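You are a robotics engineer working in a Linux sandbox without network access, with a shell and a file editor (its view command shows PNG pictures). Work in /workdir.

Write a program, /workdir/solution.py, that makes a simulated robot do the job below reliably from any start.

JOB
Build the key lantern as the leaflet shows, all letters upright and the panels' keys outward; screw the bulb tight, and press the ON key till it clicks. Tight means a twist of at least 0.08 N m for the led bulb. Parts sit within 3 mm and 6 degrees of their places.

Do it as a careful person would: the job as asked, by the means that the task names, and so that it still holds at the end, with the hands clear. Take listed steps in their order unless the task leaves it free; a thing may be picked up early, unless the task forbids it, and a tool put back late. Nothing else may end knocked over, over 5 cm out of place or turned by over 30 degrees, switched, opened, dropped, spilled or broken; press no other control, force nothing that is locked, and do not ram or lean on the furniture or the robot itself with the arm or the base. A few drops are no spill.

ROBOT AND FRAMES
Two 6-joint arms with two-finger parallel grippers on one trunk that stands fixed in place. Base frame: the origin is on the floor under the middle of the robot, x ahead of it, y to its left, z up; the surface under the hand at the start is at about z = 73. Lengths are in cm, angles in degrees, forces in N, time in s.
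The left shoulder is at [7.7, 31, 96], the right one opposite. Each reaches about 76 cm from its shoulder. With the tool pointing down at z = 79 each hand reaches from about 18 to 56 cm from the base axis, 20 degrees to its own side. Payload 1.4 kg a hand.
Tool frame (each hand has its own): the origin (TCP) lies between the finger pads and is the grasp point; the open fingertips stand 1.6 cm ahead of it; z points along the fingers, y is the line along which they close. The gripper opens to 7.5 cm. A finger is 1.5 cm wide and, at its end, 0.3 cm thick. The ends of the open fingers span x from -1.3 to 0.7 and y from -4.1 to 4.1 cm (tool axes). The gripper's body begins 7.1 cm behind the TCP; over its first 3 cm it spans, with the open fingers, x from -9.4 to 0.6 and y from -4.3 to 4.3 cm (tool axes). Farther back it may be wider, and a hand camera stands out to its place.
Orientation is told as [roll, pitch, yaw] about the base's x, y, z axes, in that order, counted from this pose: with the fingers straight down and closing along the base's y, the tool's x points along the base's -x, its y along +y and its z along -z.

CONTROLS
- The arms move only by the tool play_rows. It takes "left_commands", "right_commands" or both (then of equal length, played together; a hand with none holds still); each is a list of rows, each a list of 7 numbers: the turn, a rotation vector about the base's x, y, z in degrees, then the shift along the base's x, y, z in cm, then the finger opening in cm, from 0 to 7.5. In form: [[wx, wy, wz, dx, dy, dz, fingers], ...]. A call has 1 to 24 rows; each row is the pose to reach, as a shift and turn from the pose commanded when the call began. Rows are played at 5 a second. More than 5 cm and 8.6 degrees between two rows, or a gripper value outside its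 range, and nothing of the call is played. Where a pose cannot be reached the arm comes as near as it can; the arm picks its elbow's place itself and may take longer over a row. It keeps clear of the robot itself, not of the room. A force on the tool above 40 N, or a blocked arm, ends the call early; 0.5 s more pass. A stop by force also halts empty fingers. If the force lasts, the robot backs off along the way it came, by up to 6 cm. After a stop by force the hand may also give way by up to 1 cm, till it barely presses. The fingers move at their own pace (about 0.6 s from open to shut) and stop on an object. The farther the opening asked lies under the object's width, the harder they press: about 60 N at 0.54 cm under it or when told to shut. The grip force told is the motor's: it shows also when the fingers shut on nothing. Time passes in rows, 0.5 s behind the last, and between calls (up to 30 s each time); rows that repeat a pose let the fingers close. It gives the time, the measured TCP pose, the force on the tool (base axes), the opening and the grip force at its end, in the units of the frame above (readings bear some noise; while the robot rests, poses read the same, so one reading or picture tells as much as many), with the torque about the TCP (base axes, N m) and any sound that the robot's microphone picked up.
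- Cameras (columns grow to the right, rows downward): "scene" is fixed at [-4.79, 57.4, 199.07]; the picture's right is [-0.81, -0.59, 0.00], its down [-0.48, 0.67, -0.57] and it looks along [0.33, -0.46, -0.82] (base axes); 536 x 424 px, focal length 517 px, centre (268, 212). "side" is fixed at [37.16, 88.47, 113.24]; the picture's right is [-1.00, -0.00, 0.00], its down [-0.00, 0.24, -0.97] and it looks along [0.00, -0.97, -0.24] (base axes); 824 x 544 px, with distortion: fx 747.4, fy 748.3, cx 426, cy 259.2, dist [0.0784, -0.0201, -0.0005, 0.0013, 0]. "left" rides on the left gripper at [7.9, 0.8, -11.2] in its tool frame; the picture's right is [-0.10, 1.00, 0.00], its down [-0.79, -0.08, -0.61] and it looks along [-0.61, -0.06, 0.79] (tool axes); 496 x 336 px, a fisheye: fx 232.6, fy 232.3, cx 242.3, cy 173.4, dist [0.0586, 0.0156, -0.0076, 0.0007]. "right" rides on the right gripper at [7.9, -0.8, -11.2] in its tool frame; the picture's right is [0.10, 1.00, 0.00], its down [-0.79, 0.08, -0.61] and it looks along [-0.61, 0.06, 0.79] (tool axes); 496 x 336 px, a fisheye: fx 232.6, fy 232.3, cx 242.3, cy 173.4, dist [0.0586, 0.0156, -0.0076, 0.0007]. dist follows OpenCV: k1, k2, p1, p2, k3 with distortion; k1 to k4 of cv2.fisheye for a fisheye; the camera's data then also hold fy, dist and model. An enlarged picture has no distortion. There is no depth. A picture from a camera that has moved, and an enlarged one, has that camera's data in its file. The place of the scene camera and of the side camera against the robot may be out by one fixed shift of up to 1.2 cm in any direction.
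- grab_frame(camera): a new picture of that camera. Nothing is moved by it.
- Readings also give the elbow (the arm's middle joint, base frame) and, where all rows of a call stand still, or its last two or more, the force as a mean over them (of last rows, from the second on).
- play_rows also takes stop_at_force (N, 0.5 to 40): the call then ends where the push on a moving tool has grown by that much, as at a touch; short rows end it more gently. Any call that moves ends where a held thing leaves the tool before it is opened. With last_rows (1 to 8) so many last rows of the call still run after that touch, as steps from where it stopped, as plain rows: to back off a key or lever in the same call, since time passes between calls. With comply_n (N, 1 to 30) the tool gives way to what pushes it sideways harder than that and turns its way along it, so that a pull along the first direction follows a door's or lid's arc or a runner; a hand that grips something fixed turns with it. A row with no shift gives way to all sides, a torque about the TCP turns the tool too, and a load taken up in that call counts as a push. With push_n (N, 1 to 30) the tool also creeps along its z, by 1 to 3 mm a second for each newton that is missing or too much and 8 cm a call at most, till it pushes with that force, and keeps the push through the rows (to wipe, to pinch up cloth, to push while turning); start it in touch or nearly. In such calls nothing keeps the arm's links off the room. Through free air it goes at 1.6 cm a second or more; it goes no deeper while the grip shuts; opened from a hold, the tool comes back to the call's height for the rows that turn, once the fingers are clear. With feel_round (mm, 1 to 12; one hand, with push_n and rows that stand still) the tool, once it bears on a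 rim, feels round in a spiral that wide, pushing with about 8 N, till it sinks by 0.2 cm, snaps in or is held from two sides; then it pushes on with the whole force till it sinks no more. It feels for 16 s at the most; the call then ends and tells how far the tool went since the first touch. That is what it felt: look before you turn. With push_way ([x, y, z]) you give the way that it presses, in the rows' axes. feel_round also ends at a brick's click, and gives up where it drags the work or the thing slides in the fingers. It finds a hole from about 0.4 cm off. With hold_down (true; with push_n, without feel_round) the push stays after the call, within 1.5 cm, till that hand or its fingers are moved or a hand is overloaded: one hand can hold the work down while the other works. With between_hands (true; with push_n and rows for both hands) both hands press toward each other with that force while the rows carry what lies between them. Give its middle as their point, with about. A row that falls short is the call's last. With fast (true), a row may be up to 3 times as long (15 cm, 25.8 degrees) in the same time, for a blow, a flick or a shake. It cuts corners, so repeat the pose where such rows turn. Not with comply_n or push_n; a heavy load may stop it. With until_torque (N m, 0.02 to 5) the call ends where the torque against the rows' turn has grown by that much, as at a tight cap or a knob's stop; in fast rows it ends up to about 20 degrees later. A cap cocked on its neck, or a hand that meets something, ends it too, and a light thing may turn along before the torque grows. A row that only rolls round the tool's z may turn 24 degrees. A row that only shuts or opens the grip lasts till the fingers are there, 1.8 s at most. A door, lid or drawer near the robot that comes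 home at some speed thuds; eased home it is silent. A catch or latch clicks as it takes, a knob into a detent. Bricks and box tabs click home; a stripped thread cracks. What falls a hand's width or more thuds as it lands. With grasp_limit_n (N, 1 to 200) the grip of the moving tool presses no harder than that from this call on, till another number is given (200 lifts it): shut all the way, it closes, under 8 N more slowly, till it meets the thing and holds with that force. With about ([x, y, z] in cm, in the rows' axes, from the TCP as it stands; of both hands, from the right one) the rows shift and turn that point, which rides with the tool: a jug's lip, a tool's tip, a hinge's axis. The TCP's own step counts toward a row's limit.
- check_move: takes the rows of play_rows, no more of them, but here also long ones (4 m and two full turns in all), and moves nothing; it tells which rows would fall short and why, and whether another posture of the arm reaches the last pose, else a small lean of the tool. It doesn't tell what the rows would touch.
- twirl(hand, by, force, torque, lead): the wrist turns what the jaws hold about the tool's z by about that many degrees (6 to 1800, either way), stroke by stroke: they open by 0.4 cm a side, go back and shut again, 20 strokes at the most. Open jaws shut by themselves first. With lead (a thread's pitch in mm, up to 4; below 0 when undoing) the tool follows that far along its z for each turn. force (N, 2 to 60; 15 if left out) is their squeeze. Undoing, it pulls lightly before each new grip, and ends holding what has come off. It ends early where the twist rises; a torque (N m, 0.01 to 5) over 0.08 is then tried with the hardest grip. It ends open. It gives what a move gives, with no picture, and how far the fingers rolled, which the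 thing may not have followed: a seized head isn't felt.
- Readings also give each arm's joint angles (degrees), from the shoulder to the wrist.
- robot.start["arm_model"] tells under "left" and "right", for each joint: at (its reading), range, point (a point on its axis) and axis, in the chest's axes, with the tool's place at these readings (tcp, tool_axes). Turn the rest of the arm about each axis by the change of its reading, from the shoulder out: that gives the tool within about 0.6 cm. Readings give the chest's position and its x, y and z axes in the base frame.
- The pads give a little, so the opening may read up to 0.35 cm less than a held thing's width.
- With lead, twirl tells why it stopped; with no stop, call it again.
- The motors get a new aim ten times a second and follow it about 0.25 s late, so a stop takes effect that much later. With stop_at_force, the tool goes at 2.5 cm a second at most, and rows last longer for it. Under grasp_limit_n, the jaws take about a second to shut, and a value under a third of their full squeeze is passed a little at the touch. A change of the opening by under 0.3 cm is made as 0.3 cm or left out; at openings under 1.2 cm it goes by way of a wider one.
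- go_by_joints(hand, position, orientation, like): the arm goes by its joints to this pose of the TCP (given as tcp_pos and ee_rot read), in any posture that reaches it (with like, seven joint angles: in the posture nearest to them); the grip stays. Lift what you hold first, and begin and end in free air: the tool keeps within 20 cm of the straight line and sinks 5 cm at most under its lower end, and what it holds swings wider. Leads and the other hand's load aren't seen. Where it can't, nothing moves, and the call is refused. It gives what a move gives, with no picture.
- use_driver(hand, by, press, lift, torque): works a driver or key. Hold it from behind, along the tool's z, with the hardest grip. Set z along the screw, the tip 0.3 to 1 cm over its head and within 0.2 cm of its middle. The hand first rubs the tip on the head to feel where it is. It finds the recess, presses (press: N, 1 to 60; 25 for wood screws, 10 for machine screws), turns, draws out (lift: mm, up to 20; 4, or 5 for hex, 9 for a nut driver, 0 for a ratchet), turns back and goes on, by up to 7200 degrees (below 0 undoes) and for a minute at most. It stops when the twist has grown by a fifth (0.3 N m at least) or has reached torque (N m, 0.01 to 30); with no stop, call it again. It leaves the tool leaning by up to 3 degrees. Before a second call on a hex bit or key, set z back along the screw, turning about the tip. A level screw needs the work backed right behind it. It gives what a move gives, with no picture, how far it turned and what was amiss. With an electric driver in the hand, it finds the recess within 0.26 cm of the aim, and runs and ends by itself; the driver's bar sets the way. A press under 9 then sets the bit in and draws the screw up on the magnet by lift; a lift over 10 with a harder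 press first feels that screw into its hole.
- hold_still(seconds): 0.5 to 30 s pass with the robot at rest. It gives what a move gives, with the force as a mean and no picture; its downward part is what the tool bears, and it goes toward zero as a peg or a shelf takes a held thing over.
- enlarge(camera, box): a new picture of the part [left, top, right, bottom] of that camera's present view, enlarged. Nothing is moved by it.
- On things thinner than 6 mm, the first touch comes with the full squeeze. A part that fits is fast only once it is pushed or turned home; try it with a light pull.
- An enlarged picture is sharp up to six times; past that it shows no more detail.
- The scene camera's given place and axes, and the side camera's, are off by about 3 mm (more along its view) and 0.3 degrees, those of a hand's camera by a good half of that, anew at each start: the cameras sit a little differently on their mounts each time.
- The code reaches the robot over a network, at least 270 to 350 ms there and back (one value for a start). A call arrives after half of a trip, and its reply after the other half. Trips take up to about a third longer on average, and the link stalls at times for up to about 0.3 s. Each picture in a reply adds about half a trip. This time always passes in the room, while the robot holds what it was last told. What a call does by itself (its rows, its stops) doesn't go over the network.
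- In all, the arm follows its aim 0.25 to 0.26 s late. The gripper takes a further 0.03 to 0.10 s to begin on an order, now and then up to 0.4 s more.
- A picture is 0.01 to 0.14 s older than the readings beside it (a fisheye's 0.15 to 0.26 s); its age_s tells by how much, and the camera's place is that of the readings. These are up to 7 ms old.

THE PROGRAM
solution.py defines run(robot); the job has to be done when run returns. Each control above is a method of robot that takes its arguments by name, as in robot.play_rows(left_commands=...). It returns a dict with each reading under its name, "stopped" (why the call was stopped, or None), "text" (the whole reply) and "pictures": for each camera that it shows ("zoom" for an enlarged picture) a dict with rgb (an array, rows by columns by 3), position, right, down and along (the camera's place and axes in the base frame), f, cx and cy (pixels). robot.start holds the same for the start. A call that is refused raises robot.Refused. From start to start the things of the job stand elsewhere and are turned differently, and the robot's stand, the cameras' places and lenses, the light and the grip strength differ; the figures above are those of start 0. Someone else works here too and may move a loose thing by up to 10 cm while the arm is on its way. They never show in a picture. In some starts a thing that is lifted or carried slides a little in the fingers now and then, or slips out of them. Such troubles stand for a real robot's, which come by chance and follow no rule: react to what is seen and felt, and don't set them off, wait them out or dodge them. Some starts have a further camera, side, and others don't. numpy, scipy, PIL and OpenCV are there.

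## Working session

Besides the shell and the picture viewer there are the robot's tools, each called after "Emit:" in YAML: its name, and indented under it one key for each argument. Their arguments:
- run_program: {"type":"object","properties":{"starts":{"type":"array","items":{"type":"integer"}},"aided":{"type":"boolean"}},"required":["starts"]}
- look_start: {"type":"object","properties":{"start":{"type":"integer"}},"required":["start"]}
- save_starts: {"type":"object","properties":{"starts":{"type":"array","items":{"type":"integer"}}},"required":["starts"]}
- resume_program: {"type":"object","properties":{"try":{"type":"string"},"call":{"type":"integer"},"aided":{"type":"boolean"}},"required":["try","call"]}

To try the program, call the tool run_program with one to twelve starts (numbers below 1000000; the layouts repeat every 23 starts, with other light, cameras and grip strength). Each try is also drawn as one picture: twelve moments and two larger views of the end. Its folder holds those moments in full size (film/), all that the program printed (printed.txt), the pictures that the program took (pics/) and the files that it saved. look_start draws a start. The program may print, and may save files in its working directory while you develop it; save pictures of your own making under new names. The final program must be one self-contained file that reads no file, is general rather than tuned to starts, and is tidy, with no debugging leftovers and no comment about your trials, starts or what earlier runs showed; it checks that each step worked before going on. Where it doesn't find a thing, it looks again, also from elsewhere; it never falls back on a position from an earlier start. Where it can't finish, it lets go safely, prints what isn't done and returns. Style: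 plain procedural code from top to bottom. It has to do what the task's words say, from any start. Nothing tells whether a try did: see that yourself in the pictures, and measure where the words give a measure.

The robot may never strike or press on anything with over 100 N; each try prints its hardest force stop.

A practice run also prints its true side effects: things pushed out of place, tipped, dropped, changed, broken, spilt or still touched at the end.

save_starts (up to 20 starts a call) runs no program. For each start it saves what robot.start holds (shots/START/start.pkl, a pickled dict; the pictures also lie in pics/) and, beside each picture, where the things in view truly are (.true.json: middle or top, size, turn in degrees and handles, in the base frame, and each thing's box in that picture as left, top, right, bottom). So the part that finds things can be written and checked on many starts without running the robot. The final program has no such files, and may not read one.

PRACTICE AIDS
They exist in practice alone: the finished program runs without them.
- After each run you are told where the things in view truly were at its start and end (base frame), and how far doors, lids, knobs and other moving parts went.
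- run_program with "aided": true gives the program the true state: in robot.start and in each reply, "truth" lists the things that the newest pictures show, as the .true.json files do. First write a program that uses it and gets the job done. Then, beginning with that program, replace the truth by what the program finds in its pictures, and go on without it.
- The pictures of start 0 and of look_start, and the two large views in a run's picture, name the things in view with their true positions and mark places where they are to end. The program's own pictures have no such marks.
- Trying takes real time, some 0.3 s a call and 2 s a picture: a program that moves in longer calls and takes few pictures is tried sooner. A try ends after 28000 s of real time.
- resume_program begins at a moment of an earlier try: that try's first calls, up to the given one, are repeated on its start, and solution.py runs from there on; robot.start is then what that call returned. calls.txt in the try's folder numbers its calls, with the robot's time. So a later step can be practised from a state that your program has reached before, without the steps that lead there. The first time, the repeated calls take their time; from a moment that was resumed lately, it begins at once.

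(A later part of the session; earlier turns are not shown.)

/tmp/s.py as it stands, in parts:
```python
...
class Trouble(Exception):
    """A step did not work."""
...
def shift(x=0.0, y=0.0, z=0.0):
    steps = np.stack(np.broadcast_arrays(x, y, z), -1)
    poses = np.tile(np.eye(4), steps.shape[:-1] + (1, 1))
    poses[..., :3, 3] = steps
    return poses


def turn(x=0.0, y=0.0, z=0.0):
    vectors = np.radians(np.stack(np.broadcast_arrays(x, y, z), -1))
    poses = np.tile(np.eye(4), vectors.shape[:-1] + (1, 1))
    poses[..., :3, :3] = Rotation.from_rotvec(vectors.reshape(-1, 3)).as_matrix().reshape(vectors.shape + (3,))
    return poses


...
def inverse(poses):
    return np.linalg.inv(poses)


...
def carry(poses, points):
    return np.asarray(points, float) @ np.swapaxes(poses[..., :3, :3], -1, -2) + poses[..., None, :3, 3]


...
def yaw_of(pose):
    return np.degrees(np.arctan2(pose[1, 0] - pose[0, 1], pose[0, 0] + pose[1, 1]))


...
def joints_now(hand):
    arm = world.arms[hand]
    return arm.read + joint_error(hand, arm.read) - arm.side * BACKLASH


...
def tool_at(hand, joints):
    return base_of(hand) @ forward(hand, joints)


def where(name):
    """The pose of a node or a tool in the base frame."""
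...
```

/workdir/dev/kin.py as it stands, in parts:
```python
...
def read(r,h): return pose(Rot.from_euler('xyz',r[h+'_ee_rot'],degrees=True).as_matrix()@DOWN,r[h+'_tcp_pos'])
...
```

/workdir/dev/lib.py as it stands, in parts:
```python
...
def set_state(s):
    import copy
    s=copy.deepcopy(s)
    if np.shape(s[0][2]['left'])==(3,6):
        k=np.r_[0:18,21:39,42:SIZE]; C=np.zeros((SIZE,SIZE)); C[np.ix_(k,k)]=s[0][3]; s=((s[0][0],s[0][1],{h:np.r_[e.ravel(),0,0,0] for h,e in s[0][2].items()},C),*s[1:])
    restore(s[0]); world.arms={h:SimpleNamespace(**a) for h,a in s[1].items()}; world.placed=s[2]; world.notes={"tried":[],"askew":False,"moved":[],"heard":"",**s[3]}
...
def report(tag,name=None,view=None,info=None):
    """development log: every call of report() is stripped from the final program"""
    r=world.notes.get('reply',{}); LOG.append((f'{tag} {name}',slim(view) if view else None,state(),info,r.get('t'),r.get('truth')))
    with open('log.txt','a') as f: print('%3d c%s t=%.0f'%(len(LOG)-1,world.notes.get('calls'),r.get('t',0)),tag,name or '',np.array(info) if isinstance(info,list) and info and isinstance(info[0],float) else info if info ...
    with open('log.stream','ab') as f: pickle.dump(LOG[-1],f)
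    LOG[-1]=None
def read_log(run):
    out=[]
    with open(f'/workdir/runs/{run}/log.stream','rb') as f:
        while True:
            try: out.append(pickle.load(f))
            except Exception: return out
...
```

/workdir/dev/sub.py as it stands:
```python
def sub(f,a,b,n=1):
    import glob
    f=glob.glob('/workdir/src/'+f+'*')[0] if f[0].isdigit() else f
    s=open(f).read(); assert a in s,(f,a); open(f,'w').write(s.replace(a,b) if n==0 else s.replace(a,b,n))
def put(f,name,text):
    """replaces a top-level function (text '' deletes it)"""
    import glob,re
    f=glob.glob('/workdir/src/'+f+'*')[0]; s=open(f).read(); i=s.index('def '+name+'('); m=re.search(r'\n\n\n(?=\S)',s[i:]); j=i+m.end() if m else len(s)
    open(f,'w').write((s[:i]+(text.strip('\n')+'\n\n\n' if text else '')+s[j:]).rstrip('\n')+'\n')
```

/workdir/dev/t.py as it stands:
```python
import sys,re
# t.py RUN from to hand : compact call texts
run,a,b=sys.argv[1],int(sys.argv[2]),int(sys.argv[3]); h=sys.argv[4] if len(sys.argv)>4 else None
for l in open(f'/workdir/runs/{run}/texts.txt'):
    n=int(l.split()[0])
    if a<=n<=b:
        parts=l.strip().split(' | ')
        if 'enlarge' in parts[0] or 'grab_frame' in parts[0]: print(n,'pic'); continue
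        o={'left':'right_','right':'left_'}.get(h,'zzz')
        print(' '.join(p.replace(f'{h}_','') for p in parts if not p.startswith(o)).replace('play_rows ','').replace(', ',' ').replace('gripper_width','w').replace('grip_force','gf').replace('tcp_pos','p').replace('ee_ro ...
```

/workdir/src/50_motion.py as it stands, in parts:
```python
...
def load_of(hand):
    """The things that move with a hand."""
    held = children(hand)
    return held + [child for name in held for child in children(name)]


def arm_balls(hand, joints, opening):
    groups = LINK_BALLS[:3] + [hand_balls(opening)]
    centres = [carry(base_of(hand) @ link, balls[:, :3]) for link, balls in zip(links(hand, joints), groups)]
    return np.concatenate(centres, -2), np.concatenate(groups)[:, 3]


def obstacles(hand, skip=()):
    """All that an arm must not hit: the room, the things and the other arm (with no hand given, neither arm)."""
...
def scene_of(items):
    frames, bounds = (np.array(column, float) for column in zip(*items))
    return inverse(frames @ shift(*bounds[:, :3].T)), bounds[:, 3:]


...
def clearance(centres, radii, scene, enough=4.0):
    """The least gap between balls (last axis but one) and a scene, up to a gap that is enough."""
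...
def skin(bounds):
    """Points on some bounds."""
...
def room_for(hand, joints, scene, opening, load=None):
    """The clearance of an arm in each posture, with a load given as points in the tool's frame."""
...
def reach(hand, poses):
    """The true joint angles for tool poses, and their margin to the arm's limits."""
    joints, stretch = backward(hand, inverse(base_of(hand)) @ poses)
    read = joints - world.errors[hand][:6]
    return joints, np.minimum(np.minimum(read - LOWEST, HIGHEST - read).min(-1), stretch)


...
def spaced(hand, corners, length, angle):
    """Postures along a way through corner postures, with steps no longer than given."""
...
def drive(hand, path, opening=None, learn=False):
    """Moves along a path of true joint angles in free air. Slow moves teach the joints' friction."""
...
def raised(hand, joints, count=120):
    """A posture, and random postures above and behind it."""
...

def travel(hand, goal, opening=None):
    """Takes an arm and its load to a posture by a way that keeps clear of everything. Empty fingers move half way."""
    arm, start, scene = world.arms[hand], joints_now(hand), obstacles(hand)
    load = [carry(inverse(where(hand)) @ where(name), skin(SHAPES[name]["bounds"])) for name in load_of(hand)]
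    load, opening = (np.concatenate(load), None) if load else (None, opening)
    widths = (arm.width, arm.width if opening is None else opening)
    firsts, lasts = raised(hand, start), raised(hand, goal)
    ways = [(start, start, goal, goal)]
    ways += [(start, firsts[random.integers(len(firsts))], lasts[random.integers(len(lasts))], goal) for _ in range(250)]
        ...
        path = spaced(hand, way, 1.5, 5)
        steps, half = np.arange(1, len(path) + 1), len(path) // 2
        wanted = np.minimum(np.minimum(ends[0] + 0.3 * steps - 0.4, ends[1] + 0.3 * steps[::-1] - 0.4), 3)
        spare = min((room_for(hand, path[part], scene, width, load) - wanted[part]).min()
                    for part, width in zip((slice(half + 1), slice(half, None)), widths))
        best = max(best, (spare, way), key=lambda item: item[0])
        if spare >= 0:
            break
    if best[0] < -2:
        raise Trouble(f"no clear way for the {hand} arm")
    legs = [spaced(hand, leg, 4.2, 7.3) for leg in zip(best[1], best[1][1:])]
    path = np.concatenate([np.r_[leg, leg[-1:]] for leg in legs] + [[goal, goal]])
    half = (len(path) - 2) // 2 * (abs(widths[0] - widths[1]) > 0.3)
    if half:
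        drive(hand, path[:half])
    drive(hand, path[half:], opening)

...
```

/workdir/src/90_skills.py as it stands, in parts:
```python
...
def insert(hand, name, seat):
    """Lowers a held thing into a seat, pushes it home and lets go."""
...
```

```bash
cd /workdir; cat src/95*; cat dev/main.py; cat dev/lib.py; cat dev/rs.py; cat dev/ff.py; cat dev/sub.py
```

```text
# ---------------------------------------------------------------- the job

FASTENINGS = {"keycap": press_key, "bulb": screw_bulb}


def clear_off(name):
    """Sets aside the loose things that lean on a thing."""
    scene = scene_of([(where(name), bounds) for bounds in SHAPES[name]["bounds"]])
    for other in LOOSE:
        if other != name and known(other) and world.parents[other] is None and 3 < tilt_of(where(other)) % 90 < 87:
            points = carry(where(other), skin(SHAPES[other]["bounds"]))
            points = points[points[:, 2] > ground(points, name) + 0.5]
            if other != "bulb" and clearance(points, 0.0, scene) < 0.3:
                report("leans", other, None, name)
                move(other, SEATS[other], direct=False)


def recover(name, afresh):
    """After a mishap: looks for what a hand has lost, maybe puts a loose thing back, and looks anew at the step's things."""
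    for hand in HANDS:
        for held in children(hand):
            if not gripping(hand, held):
                assume(held, *world.notes["origin"], 2, 0.2)
                examine(held)
            elif held in LOOSE and afresh:
                put_back(hand, held)
    for thing in dict.fromkeys([*world.notes["moved"][-1:], "plinth", name]):
        if world.parents.get(thing) not in HANDS:
            examine(thing)


def persist(step, name, *arguments):
    """Tries a step until it has worked, and recovers from each mishap."""
    patience, mishaps = 10, 0
    while True:
        try:
            if mishaps:
                patience -= 3
                recover(name, mishaps % 2 == 0)
                patience += 2
            return step(name, *arguments)
        except Trouble:
            report("TROUBLE", name, None, str(sys.exc_info()[1]))
            if patience < 3:
                raise
            mishaps += 1


def at_site():
    off = inverse(world.notes.get("site", shift())) @ where("plinth")
    return norm(off[:3, 3]) < 1.5 and abs(yaw_of(off)) < 8


def place_plinth(name):
    """Moves the plinth to where the arms reach all its seats, unless it stands so already."""
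    for _ in range(3):
        if world.parents[name] not in HANDS:
            if not at_site():
                world.notes["site"] = building_site()
            if at_site():
                return
            clear_off(name)
            take(name, plan_pick(name, world.notes["site"][None]))
        site = world.notes["site"]
        if free_places(name, shift(z=-TABLE) @ site[None], 0.3)[1][0]:
            put_down(world.parents[name], name, site, site)
        else:
            put_back(world.parents[name], name)


def install(name, seats):
    """Brings a part into one of some seats by as many moves as it takes, and fastens it."""
    for _ in range(6):
        seat = seat_of(name, seats)
        if seat is not None:
            assume(name, "plinth", seat if name not in FASTENINGS else world.poses[name], 0.4, 0.05)
            FASTENINGS.get(name, lambda: None)()
            world.placed[name] = seat
            report("DONE", name)
            return
        if world.parents[name] not in HANDS:
            clear_off(name)
        hand = move(name, seats)
        if world.parents[name] == "plinth" and (glance(hand, name) < 0.5 or seat_of(name, seats) is None):
            examine(name)
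        note("left", name, min(seats, key=lambda seat: np.abs(offsets(name, seat)).max()))
    raise Trouble(f"the {name} does not stay in its place")


def survey(_):
    """Finds all things, and looks closely how each lies."""
    find([*STANDING, *LOOSE])
    for name in ("plinth", *LOOSE):
        examine(name)
    read_posts()
    read_panels()


def build():
    fill_racks()
    persist(survey, "plinth")
    report("SURVEYED")
    assemble()


def assemble():
    for names in (["keycap"], ["bulb"], ["tube"], POSTS, PANELS, ["frame"], ["roof"]):
        if "bulb" not in world.placed:
            persist(place_plinth, "plinth")
            report("DONE", "plinth")
        seats = SEATS[kind(names[0])]
        if len(names) > 1:
            allowed = seats_allowed(names)
            for row, name in enumerate(names):
                allowed[row] &= [name not in world.placed or np.allclose(seat, world.placed[name]) for seat in seats]
            order = least_pairing(direct_costs(names, where("plinth")[None])[0], allowed)[0]
        for row, name in enumerate(names):
            if name not in world.placed:
                persist(install, name, seats[[order[row]]] if len(names) > 1 else seats)


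def run(robot):
    wake_up(robot)
    try:
        build()
    except Trouble as trouble:
        missing = [name for name in (*LOOSE, *POSTS, *PANELS) if name not in world.placed]
        print(f"Stopped: {trouble}. Not done: {', '.join(missing)}.")
    for hand in HANDS:
        try:
            for name in children(hand):
                if gripping(hand, name):
                    put_back(hand, name)
            park(hand)
        except Trouble as trouble:
            print(f"The {hand} hand is not clear: {trouble}.")
import sys,os; sys.path.insert(0,'/workdir/dev')
import lib
from lib import *
import traceback
START=int(os.getcwd().split('start')[1].split('_')[0])
RNG=np.random.default_rng(START)
def hooks(todo):
    """things in todo slip out once, somewhere on their way to the plinth"""
    old_insert,old_drive=lib.insert,lib.drive; armed=[]
    def insert2(hand,name,seat):
        if name in todo: todo.remove(name); armed.append(name)
        old_insert(hand,name,seat)
    def drive2(hand,path,opening=None,learn=False):
        if armed and armed[0] in children(hand):
            name=armed.pop(); k=int(RNG.integers(2,max(len(path)-2,3))); old_drive(hand,path[:k]); w=world.arms[hand].width
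            report('INJECT',name,None,[float(k),len(path),*middle_of(name)])
            play(hand,[world.arms[hand].aim]*4,w+(2.0 if name in PANELS else 1.0)); play(hand,[world.arms[hand].aim]*4,0)
            raise Trouble('INJECTED drop')
        old_drive(hand,path,opening,learn)
    lib.insert,lib.drive=insert2,drive2
def record(name,seen):
    hand=world.parents[name]; under=middle_of(name); forget(name)
    report('fall0',name,photograph(hand),under)
    truth=world.robot.hold_still(seconds=0.5).get('truth') or world.notes['reply']['truth']
    c=[t for t in truth if kind(name)+'|' in t['name']+'|' and all(norm(np.subtract(t['centre'],q))>1.2 for q in seen+[mid(n) for n in things() if n!='leaflet'])]
    if not c: report('nofall',name); return
    t=min(c,key=lambda t:norm(np.subtract(t['centre'],under)[:2])); p=np.array(t['centre']); seen.append(p); report('truth',name,None,t)
    for towards in ((-0.35,-0.25,1),(-0.2,0.45,1)):
        h=nearer_hand(p); park(OTHER[h]); go_and_view(h,p,26,towards,p[None]+square(3,1.5))
        v=photograph(h); review(v); report('fallwide',name,v,t); report('fallzoom',name,photograph(h,p,9.7),t)
def falls():
    fill_racks(); persist(survey,'plinth'); persist(place_plinth,'plinth'); persist(install,'tube',SEATS['tube']); seen=[]
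    for names in (POSTS,PANELS):
        order=least_pairing(direct_costs(names,where('plinth')[None])[0],seats_allowed(names))[0]
        for row,name in enumerate(names):
            try: install(name,SEATS[kind(name)][[order[row]]])
            except Trouble as e:
                if 'INJECT' in str(e): record(name,seen)
                else: report('TROUBLE',name,None,str(e)); return
def run(robot):
    todo={' '.join(l.split()[1:]) for l in open('/workdir/drops.txt') if l.split()[:1]==[str(START)]}
    if START//1000==5: todo={*POSTS[2:],*PANELS}
    hooks(todo)
    resumed=begin(robot); t=time.process_time()
    try:
        if START//1000==5 and not resumed: falls()
        elif not resumed: build()
        else:
            if not os.path.exists('/workdir/site'): world.notes.setdefault('site',where('plinth'))
            assemble()
    except Trouble as e: print(e)
    except Exception: print(traceback.format_exc()[-400:])
    try:
        for h in HANDS: park(h)
    except Exception: print('no park')
    print('cpu',round(time.process_time()-t),'placed',len(world.placed))
"""Loads the program's parts into this module, with drawing helpers for development."""
import glob as _glob, os, sys, time, pickle, json
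from PIL import Image
for _f in sorted(_glob.glob(os.environ.get('SRC','/workdir/src')+'/*.py')): exec(compile(open(_f).read(),_f,'exec'),globals())
np.set_printoptions(precision=2,suppress=True,linewidth=220)
def overlay(view,names=None,k=1.5):
    im=cv2.resize(view['rgb'],None,fx=k,fy=k,interpolation=cv2.INTER_CUBIC)
    for n in names or things():
        P,D,_=edge_samples(view,n)
        if not len(P): continue
        at,no,_=imaged(view,in_camera(view,n),P,D); off,sure=nearest_edges(view,at,no,3)
        for u,nn,o,s in zip(at,no,off,sure):
            t=nn[::-1]*(1,-1)*1.5
            cv2.line(im,tuple(int(v) for v in ((u-t)*k-.5)*16),tuple(int(v) for v in ((u+t)*k-.5)*16),(0,255,0) if s>.4 and abs(o)<1.5 else (0,80,255),1,cv2.LINE_AA,4)
    return im
def sheet(ims,cols=3,path='/workdir/m.png',labels=None):
    h=max(m.shape[0] for m in ims); w=max(m.shape[1] for m in ims); W=np.zeros((h*((len(ims)+cols-1)//cols),w*min(cols,len(ims)),3),np.uint8)
    for i,m in enumerate(ims):
        W[i//cols*h:i//cols*h+m.shape[0],i%cols*w:i%cols*w+m.shape[1]]=m
        if labels: cv2.putText(W,str(labels[i]),(i%cols*w+3,i//cols*h+14),0,.5,(0,255,255),1,cv2.LINE_AA)
    Image.fromarray(W).save(path)
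def remake(v):
    return {**v,'image':cv2.GaussianBlur(8*np.sqrt(v['rgb'].astype(np.float32)+4),(0,0),1.0),'maps':{}}
def slim(v): return {k:x for k,x in v.items() if k not in('image','maps','colours')}
def state():
    import copy
    arms={h:{k:(v if k!='lens' else {**v,'rgb':np.broadcast_to(np.uint8(0),v['rgb'].shape[:2]+(0,))}) for k,v in vars(a).items()} for h,a in world.arms.items()}
    return copy.deepcopy((snapshot(),arms,world.placed,{k:v for k,v in world.notes.items() if k!='reply'}))
def set_state(s):
    import copy
    s=copy.deepcopy(s)
    if np.shape(s[0][2]['left'])==(3,6):
        k=np.r_[0:18,21:39,42:SIZE]; C=np.zeros((SIZE,SIZE)); C[np.ix_(k,k)]=s[0][3]; s=((s[0][0],s[0][1],{h:np.r_[e.ravel(),0,0,0] for h,e in s[0][2].items()},C),*s[1:])
    restore(s[0]); world.arms={h:SimpleNamespace(**a) for h,a in s[1].items()}; world.placed=s[2]; world.notes={"tried":[],"askew":False,"moved":[],"heard":"",**s[3]}
TRUE={'plinth':'plinth','post board':'post board','panel board':'panel board','keycap':'keycap','bulb':'bulb','tube':'tube','frame':'frame','roof':'roof'}
def layout_truth(s):
    th=[]
    for s2 in (s%23,s%23+23):
        for f in _glob.glob(f'/workdir/shots/{s2}/pics/*.true.json'):
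            for t in json.load(open(f))['things']:
                if not any(u['name']==t['name'] and norm(np.subtract(u['centre'],t['centre']))<2 for u in th): th.append(t)
    return th
MID={'plinth':(0,-1.6,-.5),'post board':(0,0,.6),'panel board':(0,0,1.0),'keycap':(0,0,.68),'frame':(0,0,.6),'roof':(0,0,.85),'tube':(0,0,0),'bulb':(0,0,-1.1),'post':(0,0,5.15),'panel':(0,-.5,5.5)}
def mid(n): return carry(where(n),[MID.get(n) or MID[n.split()[0]]])[0]
def true_pose(n,t): return shift(*t['centre'])@turn(z=t['yaw'])@shift(*-np.array(MID.get(n) or MID[n.split()[0]]))
LOG=[]
def report(tag,name=None,view=None,info=None):
    """development log: every call of report() is stripped from the final program"""
    r=world.notes.get('reply',{}); LOG.append((f'{tag} {name}',slim(view) if view else None,state(),info,r.get('t'),r.get('truth')))
    with open('log.txt','a') as f: print('%3d c%s t=%.0f'%(len(LOG)-1,world.notes.get('calls'),r.get('t',0)),tag,name or '',np.array(info) if isinstance(info,list) and info and isinstance(info[0],float) else info if info is not None else '',file=f)
    with open('log.stream','ab') as f: pickle.dump(LOG[-1],f)
    LOG[-1]=None
def read_log(run):
    out=[]
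    with open(f'/workdir/runs/{run}/log.stream','rb') as f:
        while True:
            try: out.append(pickle.load(f))
            except Exception: return out
class Counted:
    """the robot, counting calls as calls.txt does"""
    def __init__(s,r,n=0): s.__dict__.update(r=r,n=n,start=r.start,Refused=r.Refused)
    def __getattr__(s,k):
        def f(**a):
            s.n+=1; world.notes['calls']=s.n; r=getattr(s.r,k)(**a)
            with open('texts.txt','a') as o: print(s.n,k,{x:y for x,y in a.items() if 'commands' not in x},[len(y) for x,y in a.items() if 'commands' in x],' | '.join(l for l in r.get('text','').split('\n') if not any(w in l for w in('joint angles','elbow','chest','truth')))[:900],file=o)
            return r
        return f
def begin(robot):
    """wakes up, or takes the state of an earlier run (resume.txt: 'run logindex') when resumed"""
    if robot.start['t']<0.5: wake_up(Counted(robot)); return False
    for line in open('/workdir/resume.txt'):
        run,i=line.split()
        if run.split('start')[1]==os.getcwd().split('start')[1].split('_')[0]: break
    e=read_log(run)[int(i)]; set_state(e[2]); world.notes.setdefault("heard",""); world.notes.setdefault("moved",[]); world.notes["red"]=PANELS[1:3]; world.robot=Counted(robot,world.notes['calls']); world.notes['reply']=robot.start
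    return True
from lib import *
import lib,glob
# rs.py RUN:idx:name ... : offline rescue and hand-over planning from a logged state
def rep(tag,name=None,view=None,info=None): print('   ',tag,np.array(info) if isinstance(info,list) else info)
def put_arm(h,tool): world.arms[h].read=reach(h,tool)[0]-world.errors[h][:6]
def chain(n):
    free=[s for s in SEATS[kind(n)] if not any(np.allclose(s,p) for p in world.placed.values())]
    goals=where('plinth')@np.array(free)[[random.integers(len(free))]]; t=time.time()
    p=plan_rescue(n,goals); h=p.hand; assume(n,h,inverse(p.held),1,.1)
    for k in range(3):
        o=OTHER[h]; sides=[(0,-1,0)] if n in PANELS else square(1.4,0)
        tools=camera_tools(o,(0,0,5.5),24,np.array(sides),.25,300); eyes=(tools@world.poses[CAMERAS[o]])[:,:3,3]
        meeting(h,n,tools,np.where(unit(eyes-(0,0,5.5))@inverse(world.poses[n])[:3,2]<-.3,np.inf,0),7.5)
        grips,spares=GRIPS[kind(n)],RESCUES[kind(n)]; so=np.flatnonzero(norm(spares.tools-spares.poses,axis=(1,2))<.01); held=np.r_[grips.poses,spares.poses[so]]
        costs=grips.costs+finishings(n,o,goals,grips.poses,obstacles(None,[n])).min(0)
        tool,best=meeting(h,n,held,np.r_[costs,120+spares.costs[so]],grips.width+2.2); print('    best finish %.0f'%costs.min(),'grip',held[best,:3,3],round(tilt_of(held[best]@DOWN)))
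        h=o; assume(n,h,inverse(held[best]),1,.1)
        if best<len(costs): break
    print('    %.1fs'%(time.time()-t))
if __name__=='__main__':
  for a in sys.argv[1:]:
    r,i,n=a.split(':'); L=read_log(r); e=L[int(i)]; set_state(e[2]); print(a)
    if e[0].startswith('fallwide'):
        lib.report=lambda *a,**k:None
        for poses in guesses(remake(e[1]),n):
            if identify(remake(L[int(i)+1][1]),n,poses): lay_down(n); break
    lib.report=rep
    try: chain(n)
    except Trouble as t: print('   ',t)
from lib import *
import lib,glob
# ff.py PREFIX kind from : offline finder on the recorded falls
lib.report=lambda *a,**k:None
ims=[];lab=[];k=0;a=int(sys.argv[3]) if len(sys.argv)>3 else 0
for r in sorted(glob.glob('/workdir/runs/%s*'%sys.argv[1])):
    r=os.path.basename(r); L=read_log(r)
    for i,e in enumerate(L):
        if e[0].startswith('fallwide '+sys.argv[2]):
            k+=1
            if not a<k<=a+24: continue
            n=e[0][9:]; set_state(e[2]); t=e[3]; t0=time.time(); w=remake(e[1]); z=remake(L[i+1][1]); G=guesses(w,n); t1=time.time(); out='none'
            for poses in G:
                d=norm(carry(poses[0],[MID[kind(n)]])[0]-t['centre'])
                if d>8: out='far %.0f'%d; continue
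                q=identify(z,n,poses)
                if q: lay_down(n); out='q%.2f d%.1f err %s tilt %.0f/%d'%(q,d,mid(n)-t['centre'],tilt_of(where(n)),t['tilt']); break
                out='rejected d%.1f'%d; assume(n,None,poses[0],1,1)
            print(r[-4:],i,n,len(G),out,'%.1fs %.1fs'%(t1-t0,time.time()-t1))
            ims.append(cv2.resize(overlay(z,[n] if known(n) else ['plinth'],k=1),(300,300),interpolation=cv2.INTER_AREA)); lab.append(f'{r[-4:]}:{i} {out[:12]}')
sheet(ims,6,labels=lab)
def sub(f,a,b,n=1):
    import glob
    f=glob.glob('/workdir/src/'+f+'*')[0] if f[0].isdigit() else f
    s=open(f).read(); assert a in s,(f,a); open(f,'w').write(s.replace(a,b) if n==0 else s.replace(a,b,n))
def put(f,name,text):
    """replaces a top-level function (text '' deletes it)"""
    import glob,re
    f=glob.glob('/workdir/src/'+f+'*')[0]; s=open(f).read(); i=s.index('def '+name+'('); m=re.search(r'\n\n\n(?=\S)',s[i:]); j=i+m.end() if m else len(s)
    open(f,'w').write((s[:i]+(text.strip('\n')+'\n\n\n' if text else '')+s[j:]).rstrip('\n')+'\n')
```

```bash
cd /workdir; ls runs | tail -30; head -70 runs/040_start313/log.txt | cut -c1-170
```

```text
038_start248
038_start249
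039_start255
039_start257
039_start258
039_start260
039_start261
039_start264
039_start267
039_start269
039_start272
039_start274
039_start275
039_start295
040_start300
040_start301
040_start302
040_start303
040_start305
040_start306
040_start308
040_start313
040_start315
040_start318
040_start321
040_start322
041_start1000
041_start1001
042_start5000
042_start5001
  0 c5 t=9 wide right 
  1 c6 t=9 identify plinth [ 0.78 52.41  0.  ]
  2 c7 t=9 identify post board [  0.75 115.39   0.  ]
  3 c7 t=9 identify leaflet [  0. -inf   0.]
  4 c9 t=14 wide right 
  5 c11 t=18 wide right 
  6 c11 t=18 identify leaflet [ 0.95 34.27  1.  ]
  7 c13 t=24 wide right 
  8 c14 t=24 identify panel board [  0.76 212.63   0.  ]
  9 c15 t=24 identify keycap [0.82 7.78 1.  ]
 10 c16 t=24 identify bulb [0.88 7.54 1.  ]
 11 c17 t=24 identify tube [ 0.97 27.97  1.  ]
 12 c20 t=40 wide left 
 13 c22 t=44 wide left 
 14 c24 t=48 wide left 
 15 c26 t=52 wide left 
 16 c27 t=52 identify frame [ 0.82 49.07  0.  ]
 17 c30 t=63 wide right 
 18 c31 t=63 identify roof [ 0.78 30.68  0.  ]
 19 c33 t=68 identify plinth [ 0.8  57.79  0.  ]
 20 c35 t=73 identify keycap [0.8  6.94 1.  ]
 21 c39 t=89 identify bulb [0.84 6.85 1.  ]
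 22 c41 t=94 identify tube [ 0.94 26.03  1.  ]
 23 c44 t=104 identify frame [ 0.77 37.64  0.  ]
 24 c46 t=108 identify roof [ 0.85 36.15  0.  ]
 25 c50 t=117 posts  [[0, 24, -12, 0], [0, 12, -24, -7], [12, 24, -12, 0], [14, 0, 0, -12]]
 26 c54 t=123 rack panel 1 [45.47 -0.11  0.14]
 27 c55 t=123 rack panel 2 [60.6   0.73  0.66]
 28 c56 t=123 rack panel 3 [48.86  0.9   0.18]
 29 c57 t=123 rack panel 4 [26.18 -0.03  0.26]
 30 c57 t=123 SURVEYED  
 31 c57 t=123 site  [ 36.     0.6   88.11 182.2  577.29]
 32 c57 t=123 plan plinth ('left', 9, 5, 20)
 33 c61 t=136 refit plinth [ 0.8   1.   45.66 43.15 41.41]
 34 c63 t=139 refit plinth [ 0.8   1.   46.06 43.8  41.86]
 35 c67 t=146 closed plinth [ 2.48 -0.07  0.07 -0.18  0.35 -0.22  0.1 ]
 36 c69 t=147 refit plinth [ 0.81  1.   38.89 36.46 34.99]
 37 c71 t=153 round post board [ 0.51  0.71 65.29]
 38 c71 t=153 round panel board [  0.56   0.72 173.21]
 39 c71 t=153 round bulb [1.   0.9  6.17]
 40 c71 t=153 round tube [ 0.83  0.79 11.25]
 41 c72 t=153 refit plinth [ 0.85  1.   43.77 40.99 39.33]
 42 c81 t=167 identify plinth [ 0.8  64.72  0.  ]
 43 c81 t=167 DONE plinth 
 44 c81 t=167 plan keycap ('right', 265, 72, 18)
 45 c85 t=182 round post board [  0.44   0.29 -28.86]
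 46 c85 t=182 TROUBLE keycap the post board has been moved
 47 c88 t=189 identify post board [  0.84 145.54   0.  ]
 48 c91 t=199 identify plinth [ 0.73 53.36  0.  ]
 49 c95 t=214 identify keycap [0.8  6.39 1.  ]
 50 c95 t=214 plan keycap ('right', 290, 101, 13)
 51 c98 t=228 round post board [ 0.49  0.8  52.89]
 52 c99 t=228 refit keycap [ 0.76 12.    2.51  4.7   5.  ]
 53 c99 t=228 letters keycap [  0.02 179.94]
 54 c103 t=234 refit keycap [0.73 1.   5.99 5.4  5.  ]
 55 c103 t=234 letters keycap [ 0.01 89.98]
 56 c107 t=241 closed keycap [  1.27  -0.04  -0.58  -0.02 -13.42  -1.7  -13.69]
 57 c109 t=242 refit keycap [0.59 1.   2.02 1.6  1.39]
 58 c109 t=242 onward keycap inf
 59 c109 t=242 stopover keycap [ 34.06 -13.86  73.9  189.15]
 60 c112 t=253 round post board [ 0.48  0.4  -9.35]
 61 c113 t=253 refit keycap [0.67 1.   3.07 2.19 1.97]
 62 c122 t=267 identify keycap [0.77 7.33 1.  ]
 63 c122 t=267 left keycap [ -14.46   10.05   -2.03 -110.2   -36.17 -103.61]
 64 c122 t=267 plan keycap ('left', 110, 21, 37)
 65 c126 t=285 round post board [  0.46   0.35 -12.84]
 66 c126 t=285 TROUBLE keycap the post board has been moved
 67 c130 t=296 identify post board [  0.8  149.19   0.  ]
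 68 c134 t=306 identify plinth [ 0.74 55.34  0.  ]
 69 c137 t=315 identify keycap [0.81 8.31 1.  ]
```

```bash
cd /workdir/dev; cat > z.py <<'E'
from lib import *
L=read_log('040_start313')
for i in (43,45,47,51,52,54,56,57,60,62,65,67):
    e=L[i]; set_state(e[2]); h='right'
    c,r=arm_balls(h,joints_now(h),world.arms[h].width)
    out=[]
    for n in ['post board']+POSTS:
        sc=scene_of([(where(n),b) for b in SHAPES[n]['bounds']])
        d=clearance(c[:,None],r[:,None],sc); k=d.argmin(); out.append((round(d[k],2),n,carry(inverse(where(h)),[c[k]])[0].round(1),r[k]))
    t=[(x['centre'],x['yaw']) for x in (e[5] or []) if 'post board' in x['name'] or 'board' in x['name']]
    print(i,e[0],min(out,key=lambda o:o[0]),where('post board')[:2,3],round(yaw_of(where('post board')),1),t)
E
python3 z.py; python3 t.py 040_start313 82 110 right | cut -c1-200
```

```text
43 DONE plinth (np.float64(4.0), 'post board', array([ 21.5,  -1. , -12.7]), np.float64(5.0)) [ 45.51 -29.46] -89.6 [([44.4, 23.9, 74.9], -91.0), ([44.8, -29.0, 74.5], -90.0)]
45 round post board (np.float64(0.95), 'post 1', array([  2. ,   0. , -12.3]), np.float64(1.1)) [ 45.51 -29.46] -89.6 [([44.8, -29.0, 74.5], -90.0)]
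47 identify post board (np.float64(4.0), 'post board', array([ 28.8,   5.3, -12.9]), np.float64(5.0)) [ 45.46 -29.64] -90.6 [([44.9, -29.2, 74.5], -91.0), ([44.4, 23.9, 74.9], -91.0)]
51 round post board (np.float64(0.56), 'post 1', array([-0.7, -3.1, -6.6]), np.float64(1.35)) [ 45.48 -29.64] -90.6 [([44.9, -29.2, 74.5], -91.0)]
52 refit keycap (np.float64(0.57), 'post 1', array([-0.7, -3.1, -6.6]), np.float64(1.35)) [ 45.48 -29.64] -90.6 [([44.9, -29.2, 74.5], -91.0)]
54 refit keycap (np.float64(0.47), 'post 1', array([-0.7, -3.1, -6.6]), np.float64(1.35)) [ 45.48 -29.64] -90.6 [([44.9, -29.2, 74.5], -91.0)]
56 closed keycap (np.float64(0.36), 'post 1', array([-0.7, -3.1, -6.6]), np.float64(1.35)) [ 45.48 -29.64] -90.6 [([44.9, -29.2, 74.5], -91.0)]
57 refit keycap (np.float64(0.07), 'post 1', array([-0.7, -3.1, -6.6]), np.float64(1.35)) [ 45.48 -29.64] -90.6 [([44.9, -29.2, 74.5], -91.0)]
60 round post board (np.float64(4.0), 'post board', array([ 26.2,   2.3, -25.4]), np.float64(5.0)) [ 45.48 -29.64] -90.6 [([41.3, -28.2, 74.5], -81.0), ([44.4, 23.9, 74.9], -91.0)]
62 identify keycap (np.float64(4.0), 'post board', array([ 25. ,  -0.3, -27.3]), np.float64(5.0)) [ 45.48 -29.64] -90.6 [([41.3, -28.2, 74.5], -81.0), ([44.4, 23.9, 74.9], -91.0)]
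65 round post board (np.float64(4.0), 'post board', array([ 21.6,  -1.6, -12.8]), np.float64(5.0)) [ 45.48 -29.64] -90.6 [([41.3, -28.2, 74.5], -81.0), ([44.4, 23.9, 74.9], -91.0)]
67 identify post board (np.float64(4.0), 'post board', array([ 23.2, -14.2, -10. ]), np.float64(5.0)) [ 41.95 -28.76] -80.7 [([41.3, -28.2, 74.5], -81.0), ([44.4, 23.9, 74.9], -91.0)]
82 {} [19] t: 174.3 p: [20.56 -46.26 99.54] r: [-1.1 -6.8 -48.5] force: [1.2 0.1 0.6] mean force: [0.52 -0.44 0.37] torque: [0.02 -0.05 -0.01] w: 7.5 gf: 0.0 left joints allow a turn about the tool's 
83 {} [13] t: 178.4 p: [39.88 -38.92 100.59] r: [1.8 -22.2 -11.8] force: [-2.2 0.2 -1.5] torque: [-0.03 0.04 0.0] w: 7.5 gf: 0.2 right joints allow a turn about the tool's z of: [130.0 -120.0]
84 {} [15] t: 182.3 p: [58.53 -20.8 77.04] r: [4.9 -12.6 16.4] force: [1.1 0.2 -0.5] mean force: [-1.23 -0.31 -0.13] torque: [-0.04 0.04 -0.01] w: 3.4 gf: 0.1 right joints allow a turn about the tool'
85 pic
86 {} [9] t: 186.6 p: [50.27 -28.19 93.15] r: [4.8 -21.2 10.3] force: [1.0 0.5 0.0] torque: [-0.01 -0.02 -0.01] w: 3.4 gf: 0.1 right joints allow a turn about the tool's z of: [130.0 -110.0]
87 {} [10] t: 189.4 p: [42.45 -34.27 95.19] r: [10.3 -1.1 1.7] force: [-2.9 0.9 -0.2] mean force: [-2.01 0.31 -1.35] torque: [-0.05 0.02 -0.02] w: 7.5 gf: 0.1 right joints allow a turn about the tool'
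88 pic
89 {} [12] t: 193.6 p: [20.85 -46.75 99.77] r: [-1.0 -8.4 -49.0] force: [0.6 0.9 0.7] mean force: [1.15 -0.74 0.92] torque: [0.06 -0.02 0.03] w: 7.5 gf: 0.0 right joints allow a turn about the tool's 
90 {} [20] t: 198.8 p: [20.82 -46.77 99.75] r: [-1.1 -8.4 -49.1] force: [0.8 -0.6 0.7] mean force: [0.94 -0.92 0.95] torque: [0.02 -0.02 0.01] w: 7.5 gf: 0.2 left joints allow a turn about the tool's 
91 pic
92 {} [20] t: 204.7 p: [20.8 -46.76 99.73] r: [-1.1 -8.4 -49.1] force: [0.4 -0.6 1.3] mean force: [0.35 -0.71 0.78] torque: [0.01 0.02 0.02] w: 7.5 gf: 0.1 left joints allow a turn about the tool's z 
93 {} [24] t: 210.9 p: [49.33 -24.72 91.71] r: [-21.9 22.3 97.1] force: [-2.5 -0.6 0.3] torque: [0.03 0.01 0.01] w: 7.5 gf: 0.1 right joints allow a turn about the tool's z of: [210.0 -30.0]
94 {} [9] t: 213.5 p: [51.72 -15.83 84.41] r: [-15.6 30.6 119.7] force: [-0.9 -1.2 -0.2] mean force: [-1.93 -1.3 0.13] torque: [0.06 0.03 0.0] w: 7.5 gf: 0.2 right joints allow a turn about the tool's
95 pic
96 {} [20] t: 222.8 p: [46.27 -21.71 92.66] r: [-13.0 -25.3 22.8] force: [-2.4 -1.1 -0.9] torque: [-0.02 -0.02 0.01] w: 7.5 gf: 0.1 right joints allow a turn about the tool's z of: [120.0 -110.0]
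97 {} [23] t: 228.2 p: [59.91 -20.96 78.12] r: [9.5 4.9 -70.6] force: [1.2 1.0 0.5] mean force: [-2.07 0.12 -0.14] torque: [-0.01 0.01 -0.01] w: 3.6 gf: 0.1 right joints allow a turn about the tool's 
98 pic
99 pic
100 {} [3] t: 231.3 p: [59.98 -20.71 76.6] r: [8.6 5.8 -70.5] force: [-2.8 -0.7 0.5] torque: [-0.06 0.02 -0.01] w: 3.6 gf: 0.1 right joints allow a turn about the tool's z of: [40.0 -10.0]
101 {} [2] t: 232.6 p: [59.7 -20.8 75.73] r: [8.1 6.0 -70.6] force: [-1.7 0.0 0.5] torque: [-0.06 -0.01 -0.06] w: 3.6 gf: 0.0 right joints allow a turn about the tool's z of: [40.0 -10.0]
102 {} [2] t: 234.0 p: [59.72 -20.61 75.78] r: [8.3 6.4 -70.5] force: [-0.9 -0.2 0.3] torque: [-0.02 -0.01 0.0] w: 3.6 gf: 0.0 right joints allow a turn about the tool's z of: [40.0 -10.0]
103 pic
104 {} [3] t: 236.4 p: [60.37 -20.64 74.33] r: [8.7 5.8 -70.5] force: [-0.3 -0.3 0.7] torque: [0.03 0.05 0.02] w: 3.6 gf: 0.1 right joints allow a turn about the tool's z of: [40.0 0.0]
105 {} [2] t: 237.6 p: [60.72 -20.65 74.63] r: [9.9 5.6 -69.9] force: [1.3 -0.4 0.7] torque: [-0.05 0.03 -0.06] w: 3.6 gf: 0.0 right joints allow a turn about the tool's z of: [40.0 -10.0]
106 {} [2] t: 238.9 p: [60.17 -20.69 74.85] r: [9.3 5.7 -70.3] force: [-1.9 -0.9 1.7] torque: [0.03 -0.17 -0.02] w: 3.6 gf: 0.0 right joints allow a turn about the tool's z of: [40.0 -10.0]
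107 {'grasp_limit_n': 30} [4] t: 240.8 p: [59.66 -20.75 74.67] r: [8.4 5.9 -70.5] force: [-3.3 0.4 0.2] mean force: [-0.54 -0.35 0.81] torque: [-0.02 -0.01 0.01] w: 1.27 gf: 25.2 right joints allow a 
108 {} [4] t: 242.4 p: [58.86 -20.71 75.59] r: [6.4 6.5 -70.7] force: [0.5 -0.1 -0.5] torque: [-0.01 0.01 0.02] w: 1.27 gf: 28.2 right joints allow a turn about the tool's z of: [40.0 -10.0]
109 pic
110 {} [24] t: 250.2 p: [31.25 -15.08 95.69] r: [-0.3 2.7 37.2] force: [2.7 0.3 1.2] torque: [0.02 0.02 0.0] w: 1.27 gf: 27.8 right joints allow a turn about the tool's z of: [130.0 -110.0]
```

```bash
cd /workdir/dev; cat > z.py <<'E'
from lib import *
import lib,inspect
L=read_log('040_start313')
set_state(L[60][2]); goal=joints_now('right')
src=open('/workdir/src/50_motion.py').read()
i=src.index('def travel('); j=src.index('    if best[0] < -2')
exec(src[i:j].replace('def travel','def probe')+'    return best[0],len(best[1]),ends\n',lib.__dict__)
for k in range(6):
    set_state(L[58][2]); t=time.time(); print(lib.probe('right',goal),time.time()-t)
print(joints_now('right'),reach('right',where('right'))[1], [reach('right',shift(z=z)@where('right'))[1] for z in (1,2,4,8)])
print(where('right')); print([ (n,where(n)[:3,3]) for n in POSTS])
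E
python3 z.py
```

```text
(np.float64(-1.170553465531076), 4, [np.float64(0.01850318141262619), np.float64(2.7400443254485225)]) 0.7838947772979736
(np.float64(-1.322501577885904), 4, [np.float64(0.01850318141262619), np.float64(2.7400443254485225)]) 0.778090238571167
(np.float64(-1.7937062319897272), 4, [np.float64(0.01850318141262619), np.float64(2.7400443254485225)]) 0.7611217498779297
(np.float64(-2.348712501569166), 4, [np.float64(0.01850318141262619), np.float64(2.7400443254485225)]) 0.7649049758911133
(np.float64(-2.655244561295344), 4, [np.float64(0.01850318141262619), np.float64(2.7400443254485225)]) 0.7946085929870605
(np.float64(-2.0514847784380947), 4, [np.float64(0.01850318141262619), np.float64(2.7400443254485225)]) 0.7589461803436279
[ 2.99 77.81 32.96 61.43 81.26 75.46] 4.33459635701368 [np.float64(3.9813767498389154), np.float64(3.5109845934622967), np.float64(2.220967308263212), np.float64(-1.7330096095817566)]
[[ -0.32   0.94   0.13  59.41]
 [  0.94   0.3    0.16 -20.89]
 [  0.11   0.17  -0.98  75.56]
 [  0.     0.     0.     1.  ]]
[('post 1', array([ 54.37, -21.33,  76.05])), ('post 2', array([ 54.29, -26.85,  76.01])), ('post 3', array([ 54.05, -32.52,  76.05])), ('post 4', array([ 54.02, -38.09,  76.13]))]
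```

```bash
cd /workdir/dev; cat > /tmp/e.py <<'E'
from sub import *
put('50','travel','''
def clear_way(hand, goal, widths, load):
    """Corner postures on a way to a goal that keeps clear of everything, with the fingers changing half way."""
    start, scene = joints_now(hand), obstacles(hand)
    ends = [room_for(hand, joints, scene, width, load) for joints, width in zip((start, goal), widths)]

    def crowding(way):
        """By which share the clearance falls short of one that grows from either end, at worst and in all."""
        path = spaced(hand, way, 1.5, 5)
        steps, half = np.arange(1, len(path) + 1), len(path) // 2
        wanted = np.minimum(np.minimum(ends[0] + 0.3 * steps, ends[1] + 0.3 * steps[::-1]) - 0.4, 3)
        shares = np.concatenate([(wanted[part] - room_for(hand, path[part], scene, width, load)) / (2 + wanted[part].clip(0) / 3)
                                 for part, width in zip((slice(half + 1), slice(half, None)), widths)]).clip(0)
        return shares.max() + 0.05 * shares.sum()

    firsts, lasts = raised(hand, start), raised(hand, goal)
    ways = [(start, firsts[random.integers(len(firsts))], lasts[random.integers(len(lasts))], goal) for _ in range(250)]
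    ways.sort(key=lambda way: np.abs(np.diff(way, axis=0) * (1, 1, 1, 0.7, 0.7, 0.5)).max(1).sum())
    least, best = np.inf, None
    for way in [(start, goal)] + ways[:20] + ways[20::4]:
        way = np.array([corner for corner, before in zip(way, (None,) + way) if before is None or (corner != before).any()] + [goal] * (way[0] == way[-1]).all())
        least, best = min((least, best), (crowding(way), way), key=lambda item: item[0])
        if least == 0:
            return best
    best = np.insert(best, (1, -1), (0.7 * best[[0, -1]] + 0.3 * best[[1, -2]]), 0)
    for _ in range(400):
        if least < 0.1:
            break
        way, corner, step = best.copy(), random.integers(1, len(best) - 1), random.uniform(0.5, 4)
        way[corner], margin = reach(hand, tool_at(hand, way[corner]) @ shift(*random.normal(size=3) * step) @ turn(*random.normal(size=3) * 2 * step))
        if margin > 2:
            least, best = min((least, best), (crowding(way), way), key=lambda item: item[0])
    report("crowded", None, None, [least, *ends])
    if least > 1.2:
        raise Trouble(f"no clear way for the {hand} arm")
    return best


def travel(hand, goal, opening=None):
    """Takes an arm and its load to a posture by a way that keeps clear of everything. Empty fingers move half way."""
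    load = [carry(inverse(where(hand)) @ where(name), skin(SHAPES[name]["bounds"])) for name in load_of(hand)]
    load, opening = (np.concatenate(load), None) if load else (None, opening)
    widths = (world.arms[hand].width, world.arms[hand].width if opening is None else opening)
    way = clear_way(hand, goal, widths, load)
    legs = [spaced(hand, leg, 4.2, 7.3) for leg in zip(way, way[1:])]
    path = np.concatenate([np.r_[leg, leg[-1:]] for leg in legs] + [[goal, goal]])
    half = (len(path) - 2) // 2 * (abs(widths[0] - widths[1]) > 0.3)
    if half:
        drive(hand, path[:half])
    drive(hand, path[half:], opening)
''')
sub('50','''        way = np.array([corner for corner, before in zip(way, (None,) + way) if before is None or (corner != before).any()] + [goal] * (way[0] == way[-1]).all())
''','''        way = np.array([start] + [corner for corner in way[1:-1] if (corner != start).any() and (corner != goal).any()] + [goal])
''')
E
PYTHONPATH=. python3 /tmp/e.py; cat > z.py <<'E'
from lib import *
import lib,inspect
lib.report=lambda *a:print('   ',a[0],np.array(a[3]))
L=read_log('040_start313')
set_state(L[60][2]); goal=joints_now('right')
for k in range(6):
    set_state(L[58][2]); t=time.time(); h='right'
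    load=np.concatenate([carry(inverse(where(h)) @ where(name), skin(SHAPES[name]["bounds"])) for name in load_of(h)])
    w=clear_way(h,goal,(1.3,1.3),load); p=spaced(h,w,1,3); print(len(w),round(time.time()-t,1),room_for(h,p,obstacles(h),1.3,load)[:24])
E
python3 z.py
```

```text
    crowded [0.09 0.02 2.74]
6 1.8 [0.08 0.18 0.34 0.55 0.78 1.03 1.27 1.32 1.47 1.78 2.   2.25 2.33 2.43 2.55 2.68 2.82 2.97 3.13 3.31 3.49 3.68 3.88 4.  ]
    crowded [0.09 0.02 2.74]
6 1.8 [0.08 0.31 0.68 1.12 1.54 1.63 1.67 1.66 1.63 1.64 1.82 2.16 2.39 2.53 2.64 2.77 2.91 3.05 3.21 3.37 3.54 3.71 3.9  3.95]
    crowded [0.45 0.02 2.74]
6 4.4 [ 0.13  0.13  0.12  0.09  0.03 -0.04  0.05  0.38  0.76  1.4   1.81  2.17  2.25  2.35  2.47  2.62  2.79  2.88  2.98  3.08  3.18  3.25  3.3   3.52]
    crowded [0.02 0.02 2.74]
6 2.0 [0.42 0.78 1.14 1.3  1.41 1.53 1.65 1.76 1.86 1.81 1.99 2.3  2.48 2.59 2.71 2.83 2.97 3.12 3.27 3.43 3.6  3.78 3.96 4.  ]
    crowded [0.1  0.02 2.74]
6 1.8 [0.21 0.35 0.5  0.63 0.77 0.89 1.   1.21 1.63 2.11 2.11 2.09 2.22 2.43 2.56 2.71 2.87 3.05 3.25 3.46 3.65 3.79 3.91 3.46]
    crowded [0.1  0.02 2.74]
6 3.1 [0.3  0.56 0.83 1.08 1.31 1.51 1.68 1.81 1.63 1.65 1.92 2.16 2.44 2.53 2.62 2.72 2.83 2.94 3.06 3.18 3.31 3.45 3.59 3.73]
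```

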